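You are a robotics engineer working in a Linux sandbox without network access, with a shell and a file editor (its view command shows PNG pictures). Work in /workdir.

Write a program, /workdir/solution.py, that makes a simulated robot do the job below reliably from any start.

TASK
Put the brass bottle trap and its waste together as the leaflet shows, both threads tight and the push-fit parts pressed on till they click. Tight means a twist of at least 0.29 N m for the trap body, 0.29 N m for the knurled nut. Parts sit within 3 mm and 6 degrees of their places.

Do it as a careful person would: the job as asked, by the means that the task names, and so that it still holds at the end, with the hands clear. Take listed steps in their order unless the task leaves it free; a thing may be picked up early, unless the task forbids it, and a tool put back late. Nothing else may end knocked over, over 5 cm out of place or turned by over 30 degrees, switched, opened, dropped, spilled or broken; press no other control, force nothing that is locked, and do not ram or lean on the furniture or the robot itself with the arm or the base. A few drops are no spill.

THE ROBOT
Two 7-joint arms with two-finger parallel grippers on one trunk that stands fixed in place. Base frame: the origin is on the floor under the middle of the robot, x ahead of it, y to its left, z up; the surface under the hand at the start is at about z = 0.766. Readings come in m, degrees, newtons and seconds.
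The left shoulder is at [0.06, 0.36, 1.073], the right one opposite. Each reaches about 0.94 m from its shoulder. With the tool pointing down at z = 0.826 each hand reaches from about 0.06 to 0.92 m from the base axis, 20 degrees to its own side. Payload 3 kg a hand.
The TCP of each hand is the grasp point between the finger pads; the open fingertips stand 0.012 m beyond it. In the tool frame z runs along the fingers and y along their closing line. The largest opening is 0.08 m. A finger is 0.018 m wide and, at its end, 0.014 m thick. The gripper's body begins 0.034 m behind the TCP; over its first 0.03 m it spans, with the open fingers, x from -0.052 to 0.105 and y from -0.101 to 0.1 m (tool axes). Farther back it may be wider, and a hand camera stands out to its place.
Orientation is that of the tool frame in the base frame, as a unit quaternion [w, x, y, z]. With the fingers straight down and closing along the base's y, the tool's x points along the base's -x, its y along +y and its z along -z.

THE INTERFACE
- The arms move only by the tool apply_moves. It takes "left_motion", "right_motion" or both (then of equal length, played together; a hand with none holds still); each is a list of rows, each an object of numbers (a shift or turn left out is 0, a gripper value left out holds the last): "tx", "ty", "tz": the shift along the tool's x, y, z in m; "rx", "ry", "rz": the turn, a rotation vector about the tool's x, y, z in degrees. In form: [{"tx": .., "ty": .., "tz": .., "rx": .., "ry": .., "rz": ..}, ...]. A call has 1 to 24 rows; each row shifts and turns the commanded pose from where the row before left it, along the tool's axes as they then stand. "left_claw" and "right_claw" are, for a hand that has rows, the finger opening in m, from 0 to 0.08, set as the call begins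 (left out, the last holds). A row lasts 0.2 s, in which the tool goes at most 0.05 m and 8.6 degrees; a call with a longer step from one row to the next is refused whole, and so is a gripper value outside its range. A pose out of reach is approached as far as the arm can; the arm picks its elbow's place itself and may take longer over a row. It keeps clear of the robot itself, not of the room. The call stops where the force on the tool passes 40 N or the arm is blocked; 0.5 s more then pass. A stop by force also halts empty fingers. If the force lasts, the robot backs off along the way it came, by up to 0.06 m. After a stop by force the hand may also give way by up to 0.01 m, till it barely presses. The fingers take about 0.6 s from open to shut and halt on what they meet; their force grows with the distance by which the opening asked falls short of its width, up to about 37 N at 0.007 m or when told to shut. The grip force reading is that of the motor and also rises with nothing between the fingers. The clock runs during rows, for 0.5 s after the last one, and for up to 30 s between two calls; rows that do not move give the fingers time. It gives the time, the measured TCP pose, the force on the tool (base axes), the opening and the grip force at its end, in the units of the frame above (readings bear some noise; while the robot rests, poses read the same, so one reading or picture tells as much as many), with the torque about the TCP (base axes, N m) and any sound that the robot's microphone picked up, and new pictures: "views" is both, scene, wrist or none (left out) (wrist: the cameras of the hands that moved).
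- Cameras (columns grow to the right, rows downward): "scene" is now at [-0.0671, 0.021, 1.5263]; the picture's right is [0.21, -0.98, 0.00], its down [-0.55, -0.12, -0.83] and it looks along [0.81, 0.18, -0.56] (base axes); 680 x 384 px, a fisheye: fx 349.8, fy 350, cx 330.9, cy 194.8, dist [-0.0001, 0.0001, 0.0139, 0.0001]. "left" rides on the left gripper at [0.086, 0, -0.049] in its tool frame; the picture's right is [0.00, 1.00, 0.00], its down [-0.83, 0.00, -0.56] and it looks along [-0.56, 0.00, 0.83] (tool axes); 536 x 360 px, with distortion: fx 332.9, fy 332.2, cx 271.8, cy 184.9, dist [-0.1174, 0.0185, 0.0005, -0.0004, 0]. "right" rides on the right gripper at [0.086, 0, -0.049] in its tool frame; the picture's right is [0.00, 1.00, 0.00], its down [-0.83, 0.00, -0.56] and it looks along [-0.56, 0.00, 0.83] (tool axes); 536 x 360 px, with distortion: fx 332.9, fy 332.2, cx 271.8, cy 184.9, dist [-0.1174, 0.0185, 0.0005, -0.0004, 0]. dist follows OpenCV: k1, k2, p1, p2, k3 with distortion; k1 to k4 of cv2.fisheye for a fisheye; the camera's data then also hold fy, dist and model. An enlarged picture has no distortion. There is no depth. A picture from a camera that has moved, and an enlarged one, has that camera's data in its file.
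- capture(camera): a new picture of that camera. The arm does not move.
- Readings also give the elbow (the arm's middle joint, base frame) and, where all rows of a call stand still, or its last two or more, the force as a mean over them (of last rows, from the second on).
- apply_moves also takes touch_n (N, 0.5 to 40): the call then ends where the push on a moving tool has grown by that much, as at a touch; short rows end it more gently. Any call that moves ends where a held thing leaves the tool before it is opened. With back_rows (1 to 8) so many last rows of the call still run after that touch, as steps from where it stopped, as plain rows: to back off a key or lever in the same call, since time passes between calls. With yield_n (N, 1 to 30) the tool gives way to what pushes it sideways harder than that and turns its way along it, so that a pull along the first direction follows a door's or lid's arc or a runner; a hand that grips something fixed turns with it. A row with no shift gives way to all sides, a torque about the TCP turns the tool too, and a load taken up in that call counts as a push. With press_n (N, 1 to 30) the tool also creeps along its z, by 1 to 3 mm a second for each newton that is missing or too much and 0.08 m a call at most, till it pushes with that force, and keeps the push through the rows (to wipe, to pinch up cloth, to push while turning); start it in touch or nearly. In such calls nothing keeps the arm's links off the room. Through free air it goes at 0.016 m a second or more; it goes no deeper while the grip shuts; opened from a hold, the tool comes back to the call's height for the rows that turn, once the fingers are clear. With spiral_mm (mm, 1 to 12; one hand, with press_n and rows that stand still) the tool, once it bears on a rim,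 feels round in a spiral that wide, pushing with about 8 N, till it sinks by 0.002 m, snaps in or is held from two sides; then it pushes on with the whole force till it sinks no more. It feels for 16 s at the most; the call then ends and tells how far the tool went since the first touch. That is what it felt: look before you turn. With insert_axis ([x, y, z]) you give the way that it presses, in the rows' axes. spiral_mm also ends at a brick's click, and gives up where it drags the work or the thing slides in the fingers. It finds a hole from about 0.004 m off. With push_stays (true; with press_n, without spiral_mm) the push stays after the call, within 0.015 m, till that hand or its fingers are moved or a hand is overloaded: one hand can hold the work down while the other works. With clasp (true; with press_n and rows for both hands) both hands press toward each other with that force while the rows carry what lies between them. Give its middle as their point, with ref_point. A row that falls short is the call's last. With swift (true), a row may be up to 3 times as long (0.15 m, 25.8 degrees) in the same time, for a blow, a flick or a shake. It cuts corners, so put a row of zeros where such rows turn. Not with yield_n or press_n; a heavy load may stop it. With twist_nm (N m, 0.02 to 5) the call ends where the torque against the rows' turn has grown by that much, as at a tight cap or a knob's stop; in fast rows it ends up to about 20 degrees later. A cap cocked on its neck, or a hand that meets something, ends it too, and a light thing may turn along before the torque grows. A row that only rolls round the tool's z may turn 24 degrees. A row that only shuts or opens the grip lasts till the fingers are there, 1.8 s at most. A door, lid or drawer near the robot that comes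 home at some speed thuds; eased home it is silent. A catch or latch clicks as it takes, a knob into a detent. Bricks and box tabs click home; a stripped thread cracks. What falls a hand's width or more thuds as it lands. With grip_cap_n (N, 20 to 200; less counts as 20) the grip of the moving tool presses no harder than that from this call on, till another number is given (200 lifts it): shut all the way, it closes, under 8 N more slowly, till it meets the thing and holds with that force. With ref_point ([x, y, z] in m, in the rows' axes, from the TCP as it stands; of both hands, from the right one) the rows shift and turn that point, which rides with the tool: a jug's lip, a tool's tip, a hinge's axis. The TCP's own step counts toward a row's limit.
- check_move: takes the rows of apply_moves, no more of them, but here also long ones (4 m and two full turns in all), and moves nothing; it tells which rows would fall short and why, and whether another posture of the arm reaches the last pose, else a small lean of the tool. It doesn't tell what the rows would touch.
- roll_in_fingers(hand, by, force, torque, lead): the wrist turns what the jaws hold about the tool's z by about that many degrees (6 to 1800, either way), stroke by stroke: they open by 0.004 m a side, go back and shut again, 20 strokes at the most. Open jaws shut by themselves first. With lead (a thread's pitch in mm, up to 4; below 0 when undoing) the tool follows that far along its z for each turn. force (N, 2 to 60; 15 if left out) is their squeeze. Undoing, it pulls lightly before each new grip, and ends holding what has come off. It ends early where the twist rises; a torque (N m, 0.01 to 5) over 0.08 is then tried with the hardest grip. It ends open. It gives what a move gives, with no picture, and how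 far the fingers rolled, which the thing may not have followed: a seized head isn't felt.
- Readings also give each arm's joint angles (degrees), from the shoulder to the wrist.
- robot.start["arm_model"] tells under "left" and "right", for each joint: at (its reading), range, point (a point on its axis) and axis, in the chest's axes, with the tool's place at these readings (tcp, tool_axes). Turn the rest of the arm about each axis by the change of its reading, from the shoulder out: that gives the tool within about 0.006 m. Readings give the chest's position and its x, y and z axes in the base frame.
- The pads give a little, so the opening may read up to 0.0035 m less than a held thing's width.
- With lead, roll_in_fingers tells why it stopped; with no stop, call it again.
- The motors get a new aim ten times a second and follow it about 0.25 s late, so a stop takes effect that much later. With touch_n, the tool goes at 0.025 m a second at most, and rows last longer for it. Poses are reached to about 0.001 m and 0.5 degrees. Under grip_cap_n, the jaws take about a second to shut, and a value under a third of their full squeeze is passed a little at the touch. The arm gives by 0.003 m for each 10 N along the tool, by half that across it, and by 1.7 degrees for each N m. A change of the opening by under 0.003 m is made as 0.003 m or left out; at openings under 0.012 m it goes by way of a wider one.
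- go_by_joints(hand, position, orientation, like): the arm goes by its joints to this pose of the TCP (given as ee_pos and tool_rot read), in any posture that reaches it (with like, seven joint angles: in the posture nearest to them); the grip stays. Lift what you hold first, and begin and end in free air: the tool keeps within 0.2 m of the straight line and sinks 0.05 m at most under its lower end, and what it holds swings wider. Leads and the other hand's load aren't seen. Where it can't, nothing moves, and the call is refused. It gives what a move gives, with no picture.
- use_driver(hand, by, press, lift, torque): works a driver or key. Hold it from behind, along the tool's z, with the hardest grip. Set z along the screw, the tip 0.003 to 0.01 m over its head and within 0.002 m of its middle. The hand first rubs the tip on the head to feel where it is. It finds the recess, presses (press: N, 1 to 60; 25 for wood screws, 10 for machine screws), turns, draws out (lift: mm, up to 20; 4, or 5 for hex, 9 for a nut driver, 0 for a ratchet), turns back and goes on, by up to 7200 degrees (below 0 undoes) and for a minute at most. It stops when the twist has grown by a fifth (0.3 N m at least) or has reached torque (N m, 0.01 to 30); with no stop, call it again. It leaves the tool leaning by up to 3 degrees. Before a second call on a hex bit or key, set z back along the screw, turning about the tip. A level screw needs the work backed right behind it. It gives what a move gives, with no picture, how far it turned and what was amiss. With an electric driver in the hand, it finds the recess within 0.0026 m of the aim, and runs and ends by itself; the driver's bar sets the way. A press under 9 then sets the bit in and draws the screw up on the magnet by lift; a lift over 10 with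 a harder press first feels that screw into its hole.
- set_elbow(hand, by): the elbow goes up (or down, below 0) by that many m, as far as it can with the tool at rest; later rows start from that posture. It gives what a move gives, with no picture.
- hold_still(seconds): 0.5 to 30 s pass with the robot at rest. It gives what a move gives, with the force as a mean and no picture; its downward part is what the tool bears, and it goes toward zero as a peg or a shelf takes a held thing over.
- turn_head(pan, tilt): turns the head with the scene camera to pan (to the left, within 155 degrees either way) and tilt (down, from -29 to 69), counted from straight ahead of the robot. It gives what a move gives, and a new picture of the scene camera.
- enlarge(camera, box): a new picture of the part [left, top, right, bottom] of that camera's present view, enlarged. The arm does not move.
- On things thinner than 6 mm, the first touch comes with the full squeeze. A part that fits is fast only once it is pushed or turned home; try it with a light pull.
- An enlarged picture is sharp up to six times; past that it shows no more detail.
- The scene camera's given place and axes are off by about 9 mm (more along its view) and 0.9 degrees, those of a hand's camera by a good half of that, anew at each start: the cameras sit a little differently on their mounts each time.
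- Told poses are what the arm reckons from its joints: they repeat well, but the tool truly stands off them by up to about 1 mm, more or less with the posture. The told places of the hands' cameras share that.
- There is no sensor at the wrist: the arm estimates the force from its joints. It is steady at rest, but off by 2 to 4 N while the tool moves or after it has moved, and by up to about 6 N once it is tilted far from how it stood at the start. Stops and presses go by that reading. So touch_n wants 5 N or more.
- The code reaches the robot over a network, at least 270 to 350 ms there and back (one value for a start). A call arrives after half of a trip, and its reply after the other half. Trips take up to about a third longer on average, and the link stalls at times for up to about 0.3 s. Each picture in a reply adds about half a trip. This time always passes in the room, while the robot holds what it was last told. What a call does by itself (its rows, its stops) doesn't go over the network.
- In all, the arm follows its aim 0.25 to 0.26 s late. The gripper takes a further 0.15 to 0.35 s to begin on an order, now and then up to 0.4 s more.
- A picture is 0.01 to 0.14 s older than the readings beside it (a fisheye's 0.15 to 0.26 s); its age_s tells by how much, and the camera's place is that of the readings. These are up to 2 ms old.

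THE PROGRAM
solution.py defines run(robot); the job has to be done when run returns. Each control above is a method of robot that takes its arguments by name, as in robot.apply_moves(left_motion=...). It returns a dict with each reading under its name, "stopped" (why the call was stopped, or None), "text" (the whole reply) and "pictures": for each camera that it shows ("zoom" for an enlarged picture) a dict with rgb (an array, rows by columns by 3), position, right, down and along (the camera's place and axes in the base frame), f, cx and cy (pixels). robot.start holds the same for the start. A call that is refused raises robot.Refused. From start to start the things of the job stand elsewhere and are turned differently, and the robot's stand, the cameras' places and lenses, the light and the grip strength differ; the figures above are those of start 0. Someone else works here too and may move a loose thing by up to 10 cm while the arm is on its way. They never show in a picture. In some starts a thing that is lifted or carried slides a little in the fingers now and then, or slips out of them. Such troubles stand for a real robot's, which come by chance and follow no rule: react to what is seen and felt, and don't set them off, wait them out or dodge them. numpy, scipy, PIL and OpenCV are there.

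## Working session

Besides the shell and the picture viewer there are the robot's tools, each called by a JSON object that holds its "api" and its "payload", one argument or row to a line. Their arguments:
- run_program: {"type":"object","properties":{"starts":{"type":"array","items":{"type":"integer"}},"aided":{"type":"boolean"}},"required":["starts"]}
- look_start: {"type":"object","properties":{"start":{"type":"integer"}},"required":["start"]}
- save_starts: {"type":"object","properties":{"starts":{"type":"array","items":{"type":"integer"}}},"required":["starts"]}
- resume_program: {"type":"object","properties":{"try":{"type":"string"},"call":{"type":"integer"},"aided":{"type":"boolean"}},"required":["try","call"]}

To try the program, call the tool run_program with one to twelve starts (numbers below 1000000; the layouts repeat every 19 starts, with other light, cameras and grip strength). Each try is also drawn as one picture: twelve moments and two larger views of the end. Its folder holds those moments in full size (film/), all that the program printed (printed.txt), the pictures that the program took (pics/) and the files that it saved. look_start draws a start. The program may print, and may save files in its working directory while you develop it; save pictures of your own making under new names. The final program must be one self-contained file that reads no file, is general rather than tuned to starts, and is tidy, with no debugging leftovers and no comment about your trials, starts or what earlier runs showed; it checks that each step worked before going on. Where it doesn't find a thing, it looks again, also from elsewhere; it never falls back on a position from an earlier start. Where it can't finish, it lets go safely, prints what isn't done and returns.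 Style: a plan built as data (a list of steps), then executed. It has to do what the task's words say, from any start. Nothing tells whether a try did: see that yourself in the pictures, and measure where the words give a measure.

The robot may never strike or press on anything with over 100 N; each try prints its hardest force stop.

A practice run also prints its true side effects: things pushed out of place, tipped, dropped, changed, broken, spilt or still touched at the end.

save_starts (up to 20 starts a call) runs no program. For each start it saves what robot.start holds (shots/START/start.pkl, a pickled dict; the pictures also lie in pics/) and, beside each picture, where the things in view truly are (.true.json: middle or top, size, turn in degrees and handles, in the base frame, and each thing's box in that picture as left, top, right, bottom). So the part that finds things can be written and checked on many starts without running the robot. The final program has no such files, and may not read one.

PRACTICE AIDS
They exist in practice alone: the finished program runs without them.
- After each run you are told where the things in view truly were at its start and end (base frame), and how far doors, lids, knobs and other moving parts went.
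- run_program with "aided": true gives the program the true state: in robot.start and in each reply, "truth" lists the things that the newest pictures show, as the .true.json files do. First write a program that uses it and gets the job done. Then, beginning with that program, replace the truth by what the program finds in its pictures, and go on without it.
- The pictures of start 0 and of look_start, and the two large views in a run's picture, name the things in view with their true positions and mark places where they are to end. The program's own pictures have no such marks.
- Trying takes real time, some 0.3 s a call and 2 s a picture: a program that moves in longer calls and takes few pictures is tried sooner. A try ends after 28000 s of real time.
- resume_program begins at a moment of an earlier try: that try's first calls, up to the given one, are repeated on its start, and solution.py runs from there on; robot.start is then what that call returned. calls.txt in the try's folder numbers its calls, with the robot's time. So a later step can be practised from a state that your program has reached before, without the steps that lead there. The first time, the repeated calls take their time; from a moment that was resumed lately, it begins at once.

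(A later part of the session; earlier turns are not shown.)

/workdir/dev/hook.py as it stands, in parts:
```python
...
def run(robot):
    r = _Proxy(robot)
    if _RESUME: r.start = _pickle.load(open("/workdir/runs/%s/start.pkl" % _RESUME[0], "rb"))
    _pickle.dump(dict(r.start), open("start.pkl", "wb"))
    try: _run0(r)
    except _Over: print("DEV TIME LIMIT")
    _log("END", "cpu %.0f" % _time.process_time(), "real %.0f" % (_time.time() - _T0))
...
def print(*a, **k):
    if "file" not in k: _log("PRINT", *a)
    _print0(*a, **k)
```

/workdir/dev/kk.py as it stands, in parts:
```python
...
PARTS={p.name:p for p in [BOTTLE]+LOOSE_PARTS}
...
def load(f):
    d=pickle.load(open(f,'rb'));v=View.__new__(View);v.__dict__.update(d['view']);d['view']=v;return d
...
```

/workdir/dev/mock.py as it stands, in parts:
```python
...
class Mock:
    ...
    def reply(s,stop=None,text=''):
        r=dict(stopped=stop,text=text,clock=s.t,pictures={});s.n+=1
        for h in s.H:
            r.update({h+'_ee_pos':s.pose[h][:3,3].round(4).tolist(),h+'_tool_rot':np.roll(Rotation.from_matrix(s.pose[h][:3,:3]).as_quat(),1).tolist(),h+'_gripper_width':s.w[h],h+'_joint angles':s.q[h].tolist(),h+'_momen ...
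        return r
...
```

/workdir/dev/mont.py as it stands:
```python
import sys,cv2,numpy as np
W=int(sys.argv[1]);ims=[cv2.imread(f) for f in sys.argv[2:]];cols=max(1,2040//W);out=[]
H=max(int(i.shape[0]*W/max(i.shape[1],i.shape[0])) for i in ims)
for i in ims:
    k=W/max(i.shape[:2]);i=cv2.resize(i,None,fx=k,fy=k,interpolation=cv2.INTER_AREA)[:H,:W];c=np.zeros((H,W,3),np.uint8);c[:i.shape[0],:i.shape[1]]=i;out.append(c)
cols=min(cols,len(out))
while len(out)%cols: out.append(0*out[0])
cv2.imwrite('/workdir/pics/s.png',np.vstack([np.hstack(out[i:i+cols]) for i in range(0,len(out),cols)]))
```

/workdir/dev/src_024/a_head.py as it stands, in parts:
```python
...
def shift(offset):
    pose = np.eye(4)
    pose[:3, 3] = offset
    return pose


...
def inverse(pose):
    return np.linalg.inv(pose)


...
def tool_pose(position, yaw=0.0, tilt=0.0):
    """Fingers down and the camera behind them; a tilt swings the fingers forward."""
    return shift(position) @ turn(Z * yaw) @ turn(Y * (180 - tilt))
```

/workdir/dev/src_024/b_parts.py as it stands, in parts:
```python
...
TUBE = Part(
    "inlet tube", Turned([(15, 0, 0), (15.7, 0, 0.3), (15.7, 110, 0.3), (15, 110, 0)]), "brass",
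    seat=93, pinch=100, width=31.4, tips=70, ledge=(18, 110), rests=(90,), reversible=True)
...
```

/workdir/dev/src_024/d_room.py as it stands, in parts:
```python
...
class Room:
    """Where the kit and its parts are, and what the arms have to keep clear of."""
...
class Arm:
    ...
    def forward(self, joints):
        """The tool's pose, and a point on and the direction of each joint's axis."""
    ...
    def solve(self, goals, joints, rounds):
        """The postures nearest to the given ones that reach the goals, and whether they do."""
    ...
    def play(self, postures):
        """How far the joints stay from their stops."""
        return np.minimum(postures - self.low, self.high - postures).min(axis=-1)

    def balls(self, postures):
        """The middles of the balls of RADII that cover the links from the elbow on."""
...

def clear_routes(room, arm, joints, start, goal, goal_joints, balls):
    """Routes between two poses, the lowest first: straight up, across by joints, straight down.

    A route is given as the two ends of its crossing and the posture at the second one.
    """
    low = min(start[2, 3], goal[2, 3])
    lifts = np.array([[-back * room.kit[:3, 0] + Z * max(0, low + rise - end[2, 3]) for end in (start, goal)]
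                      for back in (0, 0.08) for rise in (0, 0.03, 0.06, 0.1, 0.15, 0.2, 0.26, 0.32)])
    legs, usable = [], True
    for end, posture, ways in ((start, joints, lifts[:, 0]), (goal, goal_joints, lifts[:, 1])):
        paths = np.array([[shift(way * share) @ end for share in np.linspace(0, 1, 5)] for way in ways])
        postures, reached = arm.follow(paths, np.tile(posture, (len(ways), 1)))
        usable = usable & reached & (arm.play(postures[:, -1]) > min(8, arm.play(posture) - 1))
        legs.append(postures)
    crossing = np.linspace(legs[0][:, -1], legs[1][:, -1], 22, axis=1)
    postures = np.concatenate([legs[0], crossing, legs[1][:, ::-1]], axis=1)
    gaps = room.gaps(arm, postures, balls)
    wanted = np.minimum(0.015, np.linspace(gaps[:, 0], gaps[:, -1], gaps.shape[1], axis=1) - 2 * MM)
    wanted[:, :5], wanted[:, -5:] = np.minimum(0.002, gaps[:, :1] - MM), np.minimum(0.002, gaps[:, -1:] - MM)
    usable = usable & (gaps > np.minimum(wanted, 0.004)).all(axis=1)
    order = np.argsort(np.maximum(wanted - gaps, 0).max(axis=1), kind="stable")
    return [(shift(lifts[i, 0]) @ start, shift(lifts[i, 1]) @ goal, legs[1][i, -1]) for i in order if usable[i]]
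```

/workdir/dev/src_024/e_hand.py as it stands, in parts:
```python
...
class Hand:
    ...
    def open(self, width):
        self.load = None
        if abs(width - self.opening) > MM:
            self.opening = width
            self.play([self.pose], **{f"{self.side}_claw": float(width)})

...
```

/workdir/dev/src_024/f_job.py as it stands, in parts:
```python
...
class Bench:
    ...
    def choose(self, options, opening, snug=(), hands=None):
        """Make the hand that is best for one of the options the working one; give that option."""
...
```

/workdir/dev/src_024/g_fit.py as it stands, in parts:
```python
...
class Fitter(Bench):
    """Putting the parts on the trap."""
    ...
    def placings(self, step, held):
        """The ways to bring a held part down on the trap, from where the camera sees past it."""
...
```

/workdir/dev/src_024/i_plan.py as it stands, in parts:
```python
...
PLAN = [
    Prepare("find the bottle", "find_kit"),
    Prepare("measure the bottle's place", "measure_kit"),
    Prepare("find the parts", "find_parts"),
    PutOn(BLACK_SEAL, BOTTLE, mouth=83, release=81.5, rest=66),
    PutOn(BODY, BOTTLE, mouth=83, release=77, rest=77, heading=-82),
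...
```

```bash
cd /workdir; for s in 1 20 4 13 14 11; do echo "--- $s"; dev/sm.sh 024_start$s | tail -n +5 | cut -c1-900; done
```

```text
--- 1
[32 t67 c80] black seal: E.78 E.75 L.62(0.5) LU.68(1.0,2d) L.61(0.2) I.70(l0.0,h68.0) 
[51 t129 c90] trap body: E.64 E.61 L.59(1.2) LU.61(1.1,1d) L.56(1.2) I.65(l0.0,h75.4) 
[70 t171 c101] trap body: L.59(0.8) T0.26@1085 T0.23@1091 T0.12@1098 T0.23@1107 T0.19@1114 T0.13@1121 T0.47@1130 T0.33@1135 L.58(1.0) I.63(l0.0,h69.5) 
[132 t296 c107] inlet tube: E.78 E.76 L.65(1.2) LU.62(1.0,0d) L.61(0.2) I.73(l0.0,h87.3) 
[153 t340 c116] blue washer: E.82 E.78 <<167 DEV drop carry 0.76 at [0.02 0.11 0.24]>> (thud) <<170 it slipped out of the fingers>> L.57(1.8) I.50!None L.60(1.2) I.67!None E.78 E.77 E.75 L.64(0.9) LU.61(0.4,1d) L.66(0.2) I.76(l0.0,h137.4) 
[201 t452 c157] knurled nut: E.70 E.72 L.73(1.6) LU.66(0.1,1d) L.64(0.4) I.69(l0.0,h134.0) 
[220 t496 c171] knurled nut: L.62(0.9) T0.14@1085 T0.41@1093 T0.47@1098 L.61(0.2) I.74(l0.0,h126.4) 
[299 t677 c185] waste body: E.61 E.57 L.69(1.3) LU.62(1.1,1d) L.56(0.4) I.57(l0.0,h186.4) L.56(1.0) (snap) PRESS True L.55(0.2) I.63(l0.0,h186.2) 
[328 t743 c201] white seal: E.84 E.80 <<343 DEV drop carry 0.76 at [-0.03 -0.16  0.27]>> (thud) <<346 it slipped out of the fingers>> L.53(0.9) I.70!None L.51(0.6) I.58!None E.80 E.73 L.60(0.5) LU.61(1.0,1d) <<373 DEV off-centre [ 1.08 -2.05  0.  ]>> L.51(1.0) I.76(l9.2,h235.2) L.54(0.3) PRESS False L.56(0.0) I.71(l8.2,h234.4) L.55(0.2) PRESS True L.64(0.3) I.70(l0.0,h231.8) 
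[399 t907 c264] flange on: E.65 E.69 L.63(0.4) LU.64(0.2,1d) L.57(1.2) I.68(l0.0,h226.2) L.59(0.9) (snap) PRESS True L.61(0.7) I.71(l0.0,h225.0) 
[427 t972 c282] hair catcher: E.64 E.62 L.44(0.6) LU.74(0.2,2d) L.66(0.6) I.67(l0.0,h224.0) 
[451 t1028 c291] dome on: E.80 E.73 L.63(0.6) LU.76(1.0,0d) (snap) L.61(0.3) I.78(l0.0,h249.5) 
[471 t1068 c300] hands clear: <<472 The trap is put together.>> 472  1075 END cpu 300 real 2295
--- 20
[32 t66 c79] black seal: E.78 E.75 L.64(0.1) LU.74(1.5,1d) L.61(0.2) I.71(l0.0,h67.4) 
[51 t129 c90] trap body: E.66 E.66 L.65(0.4) LU.60(0.6,0d) L.63(0.3) I.68(l0.0,h76.4) 
[72 t174 c102] trap body: L.65(0.2) T0.37@1085 T0.32@1089 T0.26@1094 T0.10@1101 T0.36@1110 T0.47@1115 L.60(0.3) I.63(l0.0,h69.7) 
[126 t283 c108] inlet tube: E.75 E.76 L.64(1.5) LU.61(1.6,1d) L.62(1.0) I.75(l0.0,h88.2) 
[147 t327 c117] blue washer: E.80 E.80 L.66(0.1) LU.72(1.9,1d) <<161 DEV off-centre [-1.69  0.42  0.  ]>> L.53(0.3) I.78(l21.5,h197.4) L.49(0.3) PRESS False L.54(1.2) I.80(l22.5,h198.5) L.51(2.1) PRESS True L.60(0.9) I.78(l9.9,h139.3) L.62(2.6) PRESS True L.62(0.4) I.76(l6.9,h138.7) 
[202 t473 c170] knurled nut: E.71 E.73 L.72(1.1) LU.65(1.4,1d) SPIRAL L.60(0.1) I.65(l0.0,h134.5) 
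[225 t528 c184] knurled nut: L.57(1.5) T0.40@1085 T0.47@1089 L.56(1.1) I.72(l0.0,h127.8) 
[301 t700 c197] waste body: E.62 E.58 L.62(2.5) LU.62(1.1,1d) L.53(0.4) I.55(l0.0,h186.4) L.53(0.3) (snap) PRESS True L.52(0.4) I.62(l0.0,h186.7) 
[330 t764 c213] white seal: E.84 E.82 <<345 DEV drop carry 0.44 at [-0.02 -0.09  0.27]>> (thud) <<348 it slipped out of the fingers>> L.50(0.4) I.33!None L.51(0.9) I.74(l0.0,h222.9) 
[353 t813 c227] flange on: E.66 E.69 L.49(1.1) LU.61(0.6,1d) (snap) L.59(0.3) I.70(l0.0,h224.9) 
[373 t858 c238] hair catcher: E.63 E.60 L.37(0.3) LU.75(0.3,1d) L.63(1.5) I.69(l8.2,h231.9) L.60(0.8) PRESS True L.60(0.4) I.66(l11.6,h233.1) L.67(0.8) PRESS True L.65(0.1) I.65(l0.0,h225.3) 
[416 t952 c254] dome on: E.75 E.72 L.63(0.5) LU.64(0.1,1d) (snap) L.63(0.2) I.73(l0.0,h249.8) 
[436 t993 c265] hands clear: <<437 The trap is put together.>> 437   999 END cpu 265 real 2229
--- 4
[32 t66 c79] black seal: E.80 E.75 L.62(0.2) LU.70(1.9,3d) L.63(0.2) I.73(l0.0,h67.2) 
[52 t130 c88] trap body: E.63 E.60 L.64(0.4) LU.60(0.6,1d) L.60(0.6) I.64(l0.0,h76.0) 
[71 t172 c99] trap body: L.61(0.5) T0.30@1085 T0.62@1090 T0.54@1095 L.60(0.5) I.66(l0.0,h70.3) 
[113 t265 c104] inlet tube: E.78 E.72 <<128 the left hand finds no way back>> E.74 E.71 L.65(1.0) LU.66(3.7,2d) L.62(0.3) I.73(l0.0,h86.9) 
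[151 t353 c122] blue washer: E.80 E.78 <<163 DEV drop hover 0.00 at [0.   0.   0.24]>> <<166 it slipped out of the fingers>> L.68(0.8) I.76(l0.0,h139.7) 
[169 t392 c140] knurled nut: E.68 E.68 L.73(1.4) LU.65(1.2,1d) L.65(0.2) I.69(l0.0,h134.0) 
[188 t440 c154] knurled nut: L.65(0.4) T0.42@1085 T0.46@1089 L.63(0.5) I.74(l0.0,h125.3) 
[261 t612 c167] waste body: E.63 E.60 L.68(0.1) LU.61(1.3,1d) (snap) L.59(0.5) I.60(l0.0,h185.5) 
[281 t661 c177] white seal: E.84 E.80 L.61(0.5) LU.63(0.3,1d) <<296 DEV off-centre [ 1.64 -0.25  0.  ]>> L.57(0.3) I.76(l8.1,h234.3) L.54(0.4) PRESS True L.64(0.5) I.73(l0.0,h230.8) 
[312 t722 c195] flange on: E.64 E.67 L.63(0.5) LU.61(0.6,0d) (snap) L.59(0.1) I.74(l0.0,h224.4) 
[332 t767 c205] hair catcher: E.64 E.61 L.65(0.1) LU.68(0.7,1d) L.66(0.1) I.62(l0.0,h224.2) 
[352 t810 c215] dome on: E.79 E.75 L.65(0.6) LU.75(0.2,1d) (snap) L.60(0.1) I.79(l0.0,h249.3) 
[371 t848 c223] hands clear: <<372 The trap is put together.>> 372   855 END cpu 224 real 1976
--- 13
[32 t64 c76] black seal: E.80 E.76 L.61(0.1) LU.71(0.9,0d) L.62(0.2) I.64(l0.0,h67.4) 
[51 t124 c87] trap body: E.69 E.64 L.64(0.2) LU.64(1.2,1d) L.61(0.4) I.65(l0.0,h75.6) 
[70 t167 c100] trap body: L.61(1.0) T0.50@1085 T0.40@1089 L.58(0.5) I.65(l0.0,h66.5) 
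[109 t253 c105] inlet tube: E.78 E.77 L.65(1.9) LU.62(3.8,3d) L.61(0.1) I.72(l0.0,h87.1) 
[129 t296 c115] blue washer: E.80 E.79 L.73(1.4) LU.67(1.9,1d) <<142 DEV off-centre [ 1.91 -2.47  0.  ]>> SPIRAL L.57(0.3) I.83(l27.6,h198.6) L.55(0.7) PRESS False L.59(1.6) I.85(l24.8,h198.6) L.53(2.1) PRESS True L.69(1.3) I.77(l8.8,h140.8) L.71(3.0) PRESS True L.72(0.6) I.78(l11.9,h137.9) <<185 it does not go down to its seat>> E.76 E.76 E.76 E.75 E.74 E.75 <<198 no hand gets at it>> E.75 E.75 E.75 E.75 E.76 E.75 <<210 no hand gets at it>> E.74 E.75 E.75 E.74 E.76 E.76 <<222 no hand gets at it>> E.75 E.75 E.76 E.75 E.75 E.74 <<234 no hand gets at it>> E.75 E.75 E.75 E.75 E.75 E.75 <<246 no hand gets at it>> E.75 E.75 E.75 E.75 E.75 E.74 <<258 no hand gets at it>> E.75 E.75 E.75 E.75 E.75 E.75 <<270 no hand gets at it>> E.74 E.75 E.75 E.75 E.74 E.75 <<282 no hand gets at it>> 
[282 t750 c384] hands clear: <<283 put the blue washer on the inlet tube; put the knurled nut on the inle>> 283   755 END cpu 384 real 1733
--- 14
[32 t67 c83] black seal: E.78 E.75 L.61(0.7) LU.70(0.8,2d) L.63(0.1) I.70(l0.0,h67.7) 
[51 t128 c93] trap body: E.60 E.59 L.61(0.8) LU.57(0.8,1d) L.53(0.5) I.60(l0.0,h75.1) 
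[70 t170 c104] trap body: L.60(0.2) T0.38@1085 T0.36@1089 T0.24@1094 T0.12@1100 T0.60@1109 L.62(0.4) I.64(l0.0,h69.8) 
[120 t272 c109] inlet tube: E.76 E.74 L.67(1.3) LU.66(2.3,3d) L.65(0.5) I.78(l0.0,h89.6) 
[141 t313 c118] blue washer: E.82 E.77 <<154 DEV drop carry 0.32 at [0.01 0.05 0.24]>> <<157 it slipped out of the fingers>> L.62(0.7) I.61!None L.57(1.1) I.61!None E.78 E.75 L.69(1.4) LU.58(2.2,3d) L.66(0.4) I.77(l0.0,h137.4) 
[185 t415 c156] knurled nut: E.67 E.68 E.70 E.70 E.69 E.70 E.70 <<202 no hand gets at it>> E.70 E.71 E.70 E.71 E.70 E.70 <<214 no hand gets at it>> E.70 E.70 E.70 E.70 E.69 E.70 <<226 no hand gets at it>> E.70 E.71 E.69 E.71 E.71 E.69 <<238 no hand gets at it>> E.70 E.71 E.70 E.70 E.71 E.70 <<250 no hand gets at it>> E.71 E.70 E.71 E.70 E.71 E.70 <<262 no hand gets at it>> E.70 E.69 E.70 E.70 E.70 E.70 <<274 no hand gets at it>> E.70 E.70 E.70 E.70 E.70 E.70 <<286 no hand gets at it>> E.70 E.69 E.70 E.70 E.70 E.70 <<298 no hand gets at it>> 
[298 t746 c394] hands clear: <<299 put the knurled nut on the inlet tube; screw the knurled nut tight; pu>> 299   750 END cpu 394 real 1642
--- 11
[32 t70 c85] black seal: E.78 E.75 L.61(0.2) LU.70(1.3,1d) L.58(0.3) I.62(l0.0,h67.7) 
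[51 t134 c96] trap body: E.62 E.59 L.59(0.3) LU.61(3.0,1d) L.57(0.1) I.64(l0.0,h74.8) 
[69 t177 c107] trap body: L.60(1.0) T0.62@1085 T0.43@1089 L.56(0.3) I.64(l0.0,h65.9) 
[107 t267 c113] inlet tube: E.80 E.78 E.77 L.60(0.6) LU.69(4.4,3d) L.54(1.0) I.76(l5.4,h110.3) L.50(2.2) PRESS False L.51(0.5) I.71(l5.4,h110.4) L.53(1.4) PRESS True L.59(0.8) I.76(l0.0,h85.6) 
[143 t350 c134] blue washer: E.79 E.78 <<156 DEV drop carry 0.42 at [0.01 0.06 0.24]>> (thud) <<159 it slipped out of the fingers>> L.56(1.9) I.49!None L.60(1.1) I.58!None E.79 E.74 L.67(0.2) LU.58(3.3,3d) SPIRAL L.65(1.2) I.76(l0.0,h136.9) 
[191 t470 c172] knurled nut: E.69 E.72 L.71(1.9) LU.67(0.3,1d) L.60(0.3) I.65(l0.0,h134.6) 
[210 t516 c187] knurled nut: L.60(1.8) T0.18@1085 T0.57@1092 T0.87@1097 L.58(1.3) I.72(l0.0,h126.4) 
[292 t701 c200] waste body: E.60 E.57 L.60(2.2) LU.59(1.4,0d) (snap) L.53(0.9) I.54(l0.0,h185.4) 
[313 t751 c210] white seal: E.85 E.82 <<328 DEV drop carry 0.07 at [-0.   -0.01  0.27]>> (thud) <<331 it slipped out of the fingers>> L.51(0.6) I.59!None L.52(0.8) I.63!None E.81 E.76 <<356 DEV drop carry 0.10 at [-0.   -0.01  0.27]>> (thud) <<359 it slipped out of the fingers>> L.52(0.5) I.60!None L.52(0.8) I.60!None E.21!None E.80 E.78 L.54(0.9) LU.52(1.9,1d) L.59(0.7) I.69(l0.0,h232.2) 
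[401 t1015 c370] flange on: E.66 E.68 L.65(1.9) LU.68(0.2,1d) L.55(0.8) I.67(l0.0,h227.0) L.58(0.6) (snap) PRESS True L.58(0.5) I.62(l0.0,h226.0) 
[429 t1088 c392] hair catcher: E.64 E.60 L.62(0.7) LU.66(0.5,4d) L.62(0.3) I.63(l0.0,h225.1) 
[448 t1131 c402] dome on: E.77 E.72 L.61(0.7) LU.61(2.1,1d) (snap) L.56(1.4) I.66(l0.0,h249.7) 
[467 t1172 c411] hands clear: <<468 The trap is put together.>> 468  1178 END cpu 412 real 2546
```

```bash
cd /workdir; grep -E "INSPECT (blue|white)" runs/024_start20/log.txt runs/024_start13/log.txt | cut -c1-220; awk '$1>=122 && $1<=133' runs/024_start4/log.txt | cut -c1-200; python3 dev/mont.py 680 runs/024_start20/v035[0-3]_inspect.jpg runs/024_start20/v0202_inspect.jpg runs/024_start13/v01[78]*_inspect.jpg  runs/024_start14/v0202_examine.jpg
```

```text
runs/024_start20/log.txt: 168   368 INSPECT blue washer 0.60 0.76 0.78 0.78 0.78 0.66 mid [586.62  74.79 974.93] lean 21.5 head -40.7 foot 971.8 height 197.4 TRUE [0.585, 0.075, 0.976] yaw -147.0 tilt 22 z [0.963, 0.989]
runs/024_start20/log.txt: 180   394 INSPECT blue washer 0.68 0.80 0.79 0.80 0.80 0.78 mid [585.69  76.87 976.04] lean 22.5 head 39.6 foot 972.9 height 198.5 TRUE [0.584, 0.077, 0.976] yaw -146.0 tilt 21 z [0.964, 0.988]
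runs/024_start20/log.txt: 193   441 INSPECT blue washer 0.66 0.69 0.69 0.66 0.67 0.78 mid [581.5   75.48 917.02] lean 9.9 head 42.0 foot 913.7 height 139.3 TRUE [0.583, 0.075, 0.915] yaw -143.0 tilt 0 z [0.912, 0.919]
runs/024_start20/log.txt: 202   473 INSPECT blue washer 0.75 0.74 0.75 0.76 0.76 0.72 mid [584.42  75.32 916.51] lean 6.9 head 42.6 foot 913.1 height 138.7 TRUE [0.583, 0.075, 0.915] yaw -143.0 tilt 0 z [0.912, 0.919]
runs/024_start20/log.txt: 351   805 INSPECT white seal 0.29 0.33 0.20 0.20 0.31 0.26 None  TRUE [0.568, -0.017, 0.778] yaw 48.0 tilt 180 z [0.775, 0.781]
runs/024_start20/log.txt: 353   813 INSPECT white seal 0.74 0.34 0.46 0.68 0.27 0.28 mid [ 585.68   72.67 1000.28] lean 0.0 head -0.5 foot 997.3 height 222.9 TRUE [0.568, -0.017, 0.778] yaw 48.0 tilt 180 z [0.775, 0.781]
runs/024_start13/log.txt: 151   356 INSPECT blue washer 0.58 0.82 0.82 0.82 0.82 0.83 mid [579.35  25.3  976.6 ] lean 27.6 head 139.6 foot 973.6 height 198.6 TRUE [0.581, 0.026, 0.976] yaw -155.0 tilt 25 z [0.962, 0.989]
runs/024_start13/log.txt: 163   382 INSPECT blue washer 0.65 0.85 0.85 0.84 0.84 0.73 mid [579.73  22.36 976.67] lean 24.8 head 138.7 foot 973.6 height 198.6 TRUE [0.582, 0.024, 0.976] yaw -153.0 tilt 17 z [0.966, 0.986]
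runs/024_start13/log.txt: 176   428 INSPECT blue washer 0.72 0.72 0.76 0.74 0.77 0.71 mid [582.19  26.07 919.15] lean 8.8 head 136.0 foot 915.8 height 140.8 TRUE [0.583, 0.024, 0.915] yaw -148.0 tilt 0 z [0.912, 0.919]
runs/024_start13/log.txt: 185   458 INSPECT blue washer 0.76 0.77 0.75 0.78 0.75 0.77 mid [581.35  23.31 916.21] lean 11.9 head 132.8 foot 912.9 height 137.9 TRUE [0.583, 0.024, 0.915] yaw -148.0 tilt 0 z [0.912, 0.919]
 122   286     apply l 9 {'touch_n': 7} [759.8 184.3 875.3] y-79.9 l14.8 F [2.2, 1.9, -0.1] M [-0.22, 0.25, -0.03] w45.8 q [ 45  52 -45  86  58  60 -99]  
 123   287     apply l 1 {'grip_cap_n': 200, '_claw': 0.0} [759.5 183.9 875.3] y-79.9 l14.8 F [1.8, 1.9, -0.2] M [-0.18, 0.23, 0.0] w31.8 q [ 46  52 -45  86  58  60 -99]  
 124   289     apply l 3  [759.9 184.4 904.6] y-79.9 l14.8 F [1.2, 1.3, -2.6] M [-0.19, 0.1, -0.2] w31.8 q [ 46  49 -46  86  56  62 -97]  
 125   293     apply l 2 {'touch_n': 12} [758.5 194.  943.8] y-79.9 l15.0 F [0.3, -0.1, -2.3] M [-0.19, 0.01, -0.12] w31.8 q [ 47  46 -49  87  54  65 -97]  
 126   296     apply l 2 {'touch_n': 12} [756.3 204.7 982.6] y-79.9 l15.0 F [1.3, 2.2, -1.8] M [-0.11, 0.07, -0.1] w31.8 q [ 48  43 -52  86  52  68 -96]  
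 127   298     apply l 2 {'touch_n': 12} [796.5 204.5 982.5] y-79.9 l14.8 F [-1.3, 1.8, -2.5] M [-0.35, -0.1, -0.03] w31.8 q [ 40  50 -48  73  52  73 -93]  
 128   301     apply l 2 {'touch_n': 12} [756.3 204.4 981.9] y-79.9 l14.9 F [0.2, 1.5, -1.6] M [-0.4, -0.02, 0.01] w31.8 q [ 48  43 -52  86  52  68 -96]  
 128   301 line_up TROUBLE the left hand finds no way back
 128   301 PRINT Trying to put the inlet tube on the trap body: the left hand finds no way back
 129   303     go_by l 0  [760.  184.6 915.5] y-79.9 l14.9 F [-0.6, 1.9, -2.0] M [-0.38, -0.12, -0.06] w31.8 q [ 45  47 -44  86  53  62 -96]  
 130   308     apply l 22 {'touch_n': 7} [759.9 184.3 875. ] y-79.9 l15.0 F [0.2, -0.3, 1.8] M [-0.05, 0.18, 0.03] w31.8 q [ 43  50 -42  86  55  58 -98]  
 131   310     apply l 1 {'_claw': 0.0418} [759.8 184.3 875. ] y-79.9 l15.0 F [1.7, -0.3, -2.1] M [-0.08, 0.14, 0.05] w41.8 q [ 43  50 -42  86  55  58 -98]  
 132   313     apply l 3 {'touch_n': 12} [757.6 196.9 919.9] y-79.9 l15.0 F [-1.1, 1.7, -1.6] M [-0.22, 0.01, 0.0] w41.8 q [ 44  46 -43  88  51  61 -97]  
 133   319     go_by l 0  [753.  203.9 949.4] y-69.9 l15.0 F [1.7, 1.6, -0.1] M [-0.31, 0.12, -0.19] w41.8 q [ 38  37 -34  92  41  55 -83]  
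```

View /workdir/pics/s.png

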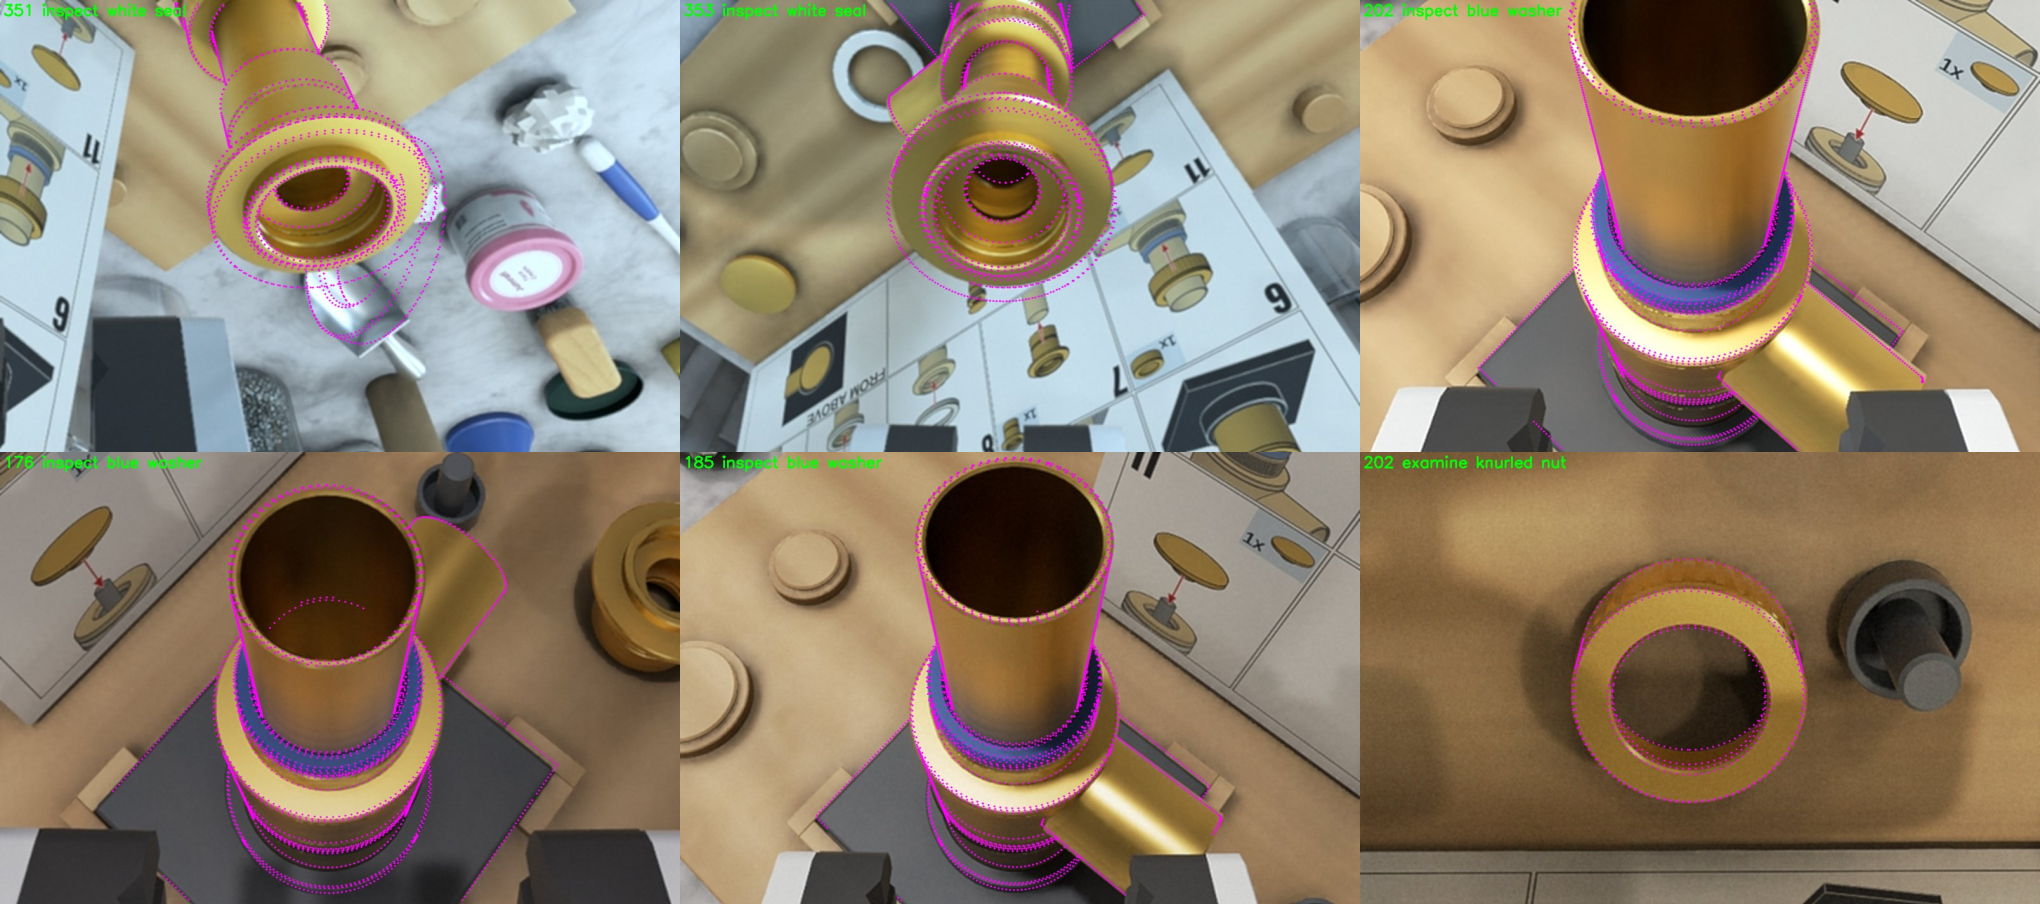

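```bash
cd /workdir/dev; awk '$1>=113 && $1<=121' ../runs/024_start4/log.txt | cut -c1-180; ls ../runs/024_start4 | grep -E "k01[12]|step0"; cat > t_route.py <<'E'
from kk import *
run='/workdir/runs/024_start4/'
start=pickle.load(open(run+'start.pkl','rb'))
class R: pass
r=R();r.start=start
b=Fitter(r);d=load(sorted(glob.glob(run+'k012[01]_examine.pkl'))[-1]);st=d['state']
b.room=room=Room(st['kit']);room.fitted={PARTS[a]:T for a,T in st['fitted'].items()};room.loose={PARTS[a]:T for a,T in st['loose'].items()}
h=b.hands[0];tool=tool_pose([.7595,.1839,.8753],-79.9,0);q=np.array([46,49,-46,86,56,62,-97.])
T=h.arm.forward(q[None])[0][0];print(T)
tube=room.loose.pop(TUBE);T[:3,3]=[.7599,.1844,.9046];q=h.arm.solve(T[None],q[None],10)[0][0]
h.pose=T;h.load=TUBE,inverse(shift(-Z*.03)@T)@tube;h.reply=dict(start);h.reply['left_gripper_width']=.0318;h.reply['left_joint angles']=q
step=PLAN[6];o=b.choose(b.placings(step,h.load[1]),.041,room.fitted,[h]);print(o.cost,o.joints,o.path[0][:3,3])
import inspect
src=open('/workdir/src/d_room.py').read();src=src[src.index('def clear_routes'):].replace('    order = np.argsort(np.maximum','    print("usable",usable*1);print((gaps*1e3).round().astype(int));print(reached*1,arm.play(legs[0][:,-1]),arm.play(legs[1][:,-1]))\n    order = np.argsort(np.maximum');exec(src)
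np.set_printoptions(linewidth=250)
print(len(clear_routes(room,h.arm,q,T,o.path[0],o.joints,h.balls())))
j=h.arm.solve(h.rest[None],h.arm.seeds[1:2],40)[0][0];print(j)
print(len(clear_routes(room,h.arm,q,T,h.rest,j,h.balls())))
E
python3 t_route.py
```

```text
 113   265 LOCATE bottle 0.60 kit [585.06  74.66 775.  ] moved [ 0.49 -0.43] fine [-0.26 -0.26] TRUE [0.584, 0.075, 0.816] yaw -90.0 tilt 0 z [0.775, 0.858]
 113   265 INSPECT trap body 0.65 0.64 0.66 mid [586.01  74.68 878.3 ] lean 0.0 head -90.7 foot 845.3 height 70.3 TRUE [0.584, 0.06, 0.879] yaw -90.0 tilt 0 z [0.846, 0.912]
 113   265 ===== 6 put the inlet tube on the trap body cpu 104 real 783
 114   273     apply l 1  [584.3  75.3 982.7] y-10.8 l0.1 F [0.6, 1.7, 0.2] M [-0.15, 0.1, -0.13] w50.9 q [ 19  14  10 114  -3  52  20]  
 115   277     go_by l 0  [760.9 203.6 982.6] y-79.9 l14.9 F [-0.6, 1.1, -1.5] M [-0.24, 0.1, -0.13] w50.9 q [ 47  44 -52  85  52  69 -96]  
 116   278     apply l 1  [761.4 204.2 953.1] y-79.9 l14.9 F [1.2, 0.8, -0.8] M [-0.08, 0.02, 0.08] w50.9 q [ 46  46 -50  86  53  66 -97]  
 117   279     apply l 1 {'_claw': 0.0454} [761.  204.2 952.6] y-79.9 l14.9 F [0.7, 1.0, -1.2] M [-0.07, 0.07, 0.08] w45.8 q [ 46  46 -50  86  53  66 -97]  
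 118   279 EXAMINE inlet tube 0.77 0.78 mid [760.21 183.65 830.  ] lean 0.0 head 0.0 foot 775.0 TRUE [0.758, 0.185, 0.83] yaw -90.0 tilt 0 z [0.775, 0.885]
 119   281     apply l 2  [758.5 192.9 909.6] y-79.9 l14.9 F [0.0, 4.1, -0.6] M [-0.51, 0.07, -0.06] w45.8 q [ 47  49 -48  87  56  63 -98]  
 120   281 EXAMINE inlet tube 0.69 0.72 mid [760.07 184.29 830.  ] lean 0.0 head 0.0 foot 775.0 TRUE [0.758, 0.185, 0.83] yaw -90.0 tilt 0 z [0.775, 0.885]
 121   283     apply l 1  [758.4 192.6 909.9] y-79.9 l14.9 F [-0.3, 4.0, -0.6] M [-0.5, 0.07, -0.05] w45.8 q [ 47  49 -48  87  56  63 -98]  
k0113_inspect.pkl
k0118_examine.pkl
k0120_examine.pkl
step01.pkl
step02.pkl
step03.pkl
step04.pkl
step05.pkl
step06.pkl
step07.pkl
step08.pkl
step09.pkl
[[-0.17  0.98  0.05  0.76]
 [ 0.95  0.18 -0.27  0.18]
 [-0.27  0.   -0.96  0.91]
 [ 0.    0.    0.    1.  ]]
0.04240969941956237 [ 14.42   5.47  11.66 118.46  15.46  47.58 -63.28] [0.58 0.08 1.05]
usable [0 0 0 0 0 0 0 0 0 0 0 0 0 0 0 0]
[[ 16  16  16  16  16  16  13  13  14  13  10   9   7   3  -1   7  10   6   1   0  -4  -6   1   9  14  20  20  20  20  20  20  20]
 [ 16  16  16  16  16  16  17  18  17  15  14  11   9   7   3  10  14   9   4   3  -2  -5   6  10  15  20  20  20  20  20  20  20]
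 [ 16  16  16  16  16  16  18  19  18  17  17  14  12  10   7  12  17  12   7   6   0  -4   8  12  17  20  20  20  20  20  20  20]
 [ 16  16  16  16  16  16  18  20  20  20  20  19  16  13  11  15  20  16  11   9   4  -2   8  15  20  20  20  20  20  20  20  20]
 [ 16  16  16  10 -23 -23 -15  -7   1   8  15  20  20  18  16  18  20  20  16  13   7   1  10  20  20  20  20  20  20  20  20  20]
 [ 16  16  16 -23 -38 -38 -37 -36 -33 -28 -23 -17 -11  -5   2   8  16  20  20  20  20  20  20  20  20  20  20  20  20  20  20  20]
 [ 16  16  -6 -38 -41 -41 -41 -39 -36 -33 -29 -25 -20 -14  -8  -1   8  17  20  20  20  20  20  20  20  20  20  20  20  20  20  20]
 [ 16  16 -30 -41 -41 -41 -41 -40 -38 -36 -33 -29 -24 -18 -12  -6  -6   2   2   1   2  14  20  20  20  20  20  20  20  20  20  20]
 [ 16  16  12  -2 -14 -14  -8  -1   6  14  20  20  15   9   1  -2  -2  -2  -2  -2   0   9  16  20  20  20  20  20  20  20  20  20]
 [ 16  16   8  -8 -19 -19 -11  -3   5  14  20  20  16   9   5  -1  -2  -2  -2  -2   3  12  17  20  20  20  20  20  20  20  20  20]
 [ 16  16   4 -12 -21 -21 -11  -2   7  16  20  20  19  12   8   2  -2  -2  -2   1   7  13  18  20  20  20  20  20  20  20  20  20]
 [ 16  16   0 -15 -17 -17  -7   2  12  20  20  20  20  15   9   5   0   2   1   3  10  15  20  20  20  20  20  20  20  20  20  20]
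 [ 16  16  -4 -15  -7  -7   2  11  20  20  20  20  20  20  19  17  13  12  13  15  19  20  20  20  20  20  20  20  20  20  20  20]
 [ 16  15  -7 -13   3   3  13  19  20  20  20  20  20  20  20  20  20  20  20  20  20  20  20  20  20  20  20  20  20  20  20  20]
 [ 16  12  -8  -7  12  12  20  20  20  20  20  20  20  20  20  20  20  20  20  20  20  20  20  20  20  20  20  20  20  20  20  20]
 [ 16   9  -8  -1  -9  -9  -7   0   8  16  20  20  20  20  20  20  20  20  20  20  20  20  20  20  20  20  20  20  20  20  20  20]]
[1 1 1 1 1 1 1 1 1 1 1 1 1 1 1 1] [50.01 52.27 54.33 56.74 59.12 60.67 59.64 44.58 61.53 64.23 66.78 68.7  71.55 75.69 77.98 76.12] [55.54 55.54 55.54 55.54 56.11 60.34 66.93 75.32 41.34 41.34 41.34 41.34 41.93 46.24 52.81 60.92]
0
[ -0.59 -53.86  -8.67 161.32  -7.34  72.37  -3.49]
usable [0 0 0 0 0 0 0 0 0 0 0 0 0 0 0 0]
[[ 16  16  16  16  16  16  18  20   2   4 -14 -23 -27 -21  -4  20  20  20  20  20  20  20  20  20  20  20  20  20  20  20  20  20]
 [ 16  16  16  16  16  16  20  17  -1   3 -11 -24 -23 -18   0  20  20  20  20  20  20  20  20  20  20  20  20  20  20  20  20  20]
 [ 16  16  16  16  16  16  20  15  -4   5 -10 -20 -18  -7   7  20  20  20  20  20  20  20  20  20  20  20  20  20  20  20  20  20]
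 [ 16  16  16  16  16  16  17  12  -3   9  -7  -3   2  11  20  20  20  20  20  20  20  20  20  20  20  20  20  20  20  20  20  20]
 [ 16  16  16  10 -23 -23 -21 -14  -4   9  20  20  20  20  20  20  20  20  20  20  20  20  20  20  20  20  20  20  20  20  20  20]
 [ 16  16  16 -23 -38 -38 -31 -20  -8   7  20  20  20  20  20  20  20  20  20  20  20  20  20  20  20  20  20  20  20  20  20  20]
 [ 16  16  -6 -38 -41 -41 -34 -23 -10   5  20  20  20  20  20  20  20  20  20  20  20  20  20  20  20  20  20  20  20  20  20  20]
 [ 16  16 -30 -41 -41 -41 -39 -38 -41 -34 -14   8  20  20  20  20  20  20  20  20  20  20  20  20  20  20  20  20  20  20  20  20]
 [ 16  16  12  -2 -14 -14  -3  13  20  20  16  20  20  20  20  20  20  20  20  20  20  20  20  20  20  20  20  20  20  20  20  20]
 [ 16  16   8  -8 -19 -19  -4  16  20  20  13  20  20  20  20  20  20  20  20  20  20  20  20  20  20  20  20  20  20  20  20  20]
 [ 16  16   4 -12 -21 -21  -1  20  20  20  15  20  20  20  20  20  20  20  20  20  20  20  20  20  20  20  20  20  20  20  20  20]
 [ 16  16   0 -15 -17 -17   6  20  20  20  20  20  20  20  20  20  20  20  20  20  20  20  20  20  20  20  20  20  20  20  20  20]
 [ 16  16  -4 -15  -7  -7  17  20  20  20  20  20  20  20  20  20  20  20  20  20  20  20  20  20  20  20  20  20  20  20  20  20]
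 [ 16  15  -7 -13   3   3  20  20  20  20  20  20  20  20  20  20  20  20  20  20  20  20  20  20  20  20  20  20  20  20  20  20]
 [ 16  12  -8  -7  12  12  20  20  20  20  20  20  20  20  20  20  20  20  20  20  20  20  20  20  20  20  20  20  20  20  20  20]
 [ 16   9  -8  -1  -9  -9  -1  10  20  20  20  20  20  20  20  20  20  20  20  20  20  20  20  20  20  20  20  20  20  20  20  20]]
[1 1 1 1 1 1 1 1 1 1 1 1 1 1 1 1] [50.01 52.27 54.33 56.74 59.12 60.67 59.64 44.58 61.53 64.23 66.78 68.7  71.55 75.69 77.98 76.12] [12.68 12.68 12.68 12.68 12.68 16.07 25.05 34.96  4.94  4.94  4.94  4.94  4.94  8.84 18.77 29.31]
0
```

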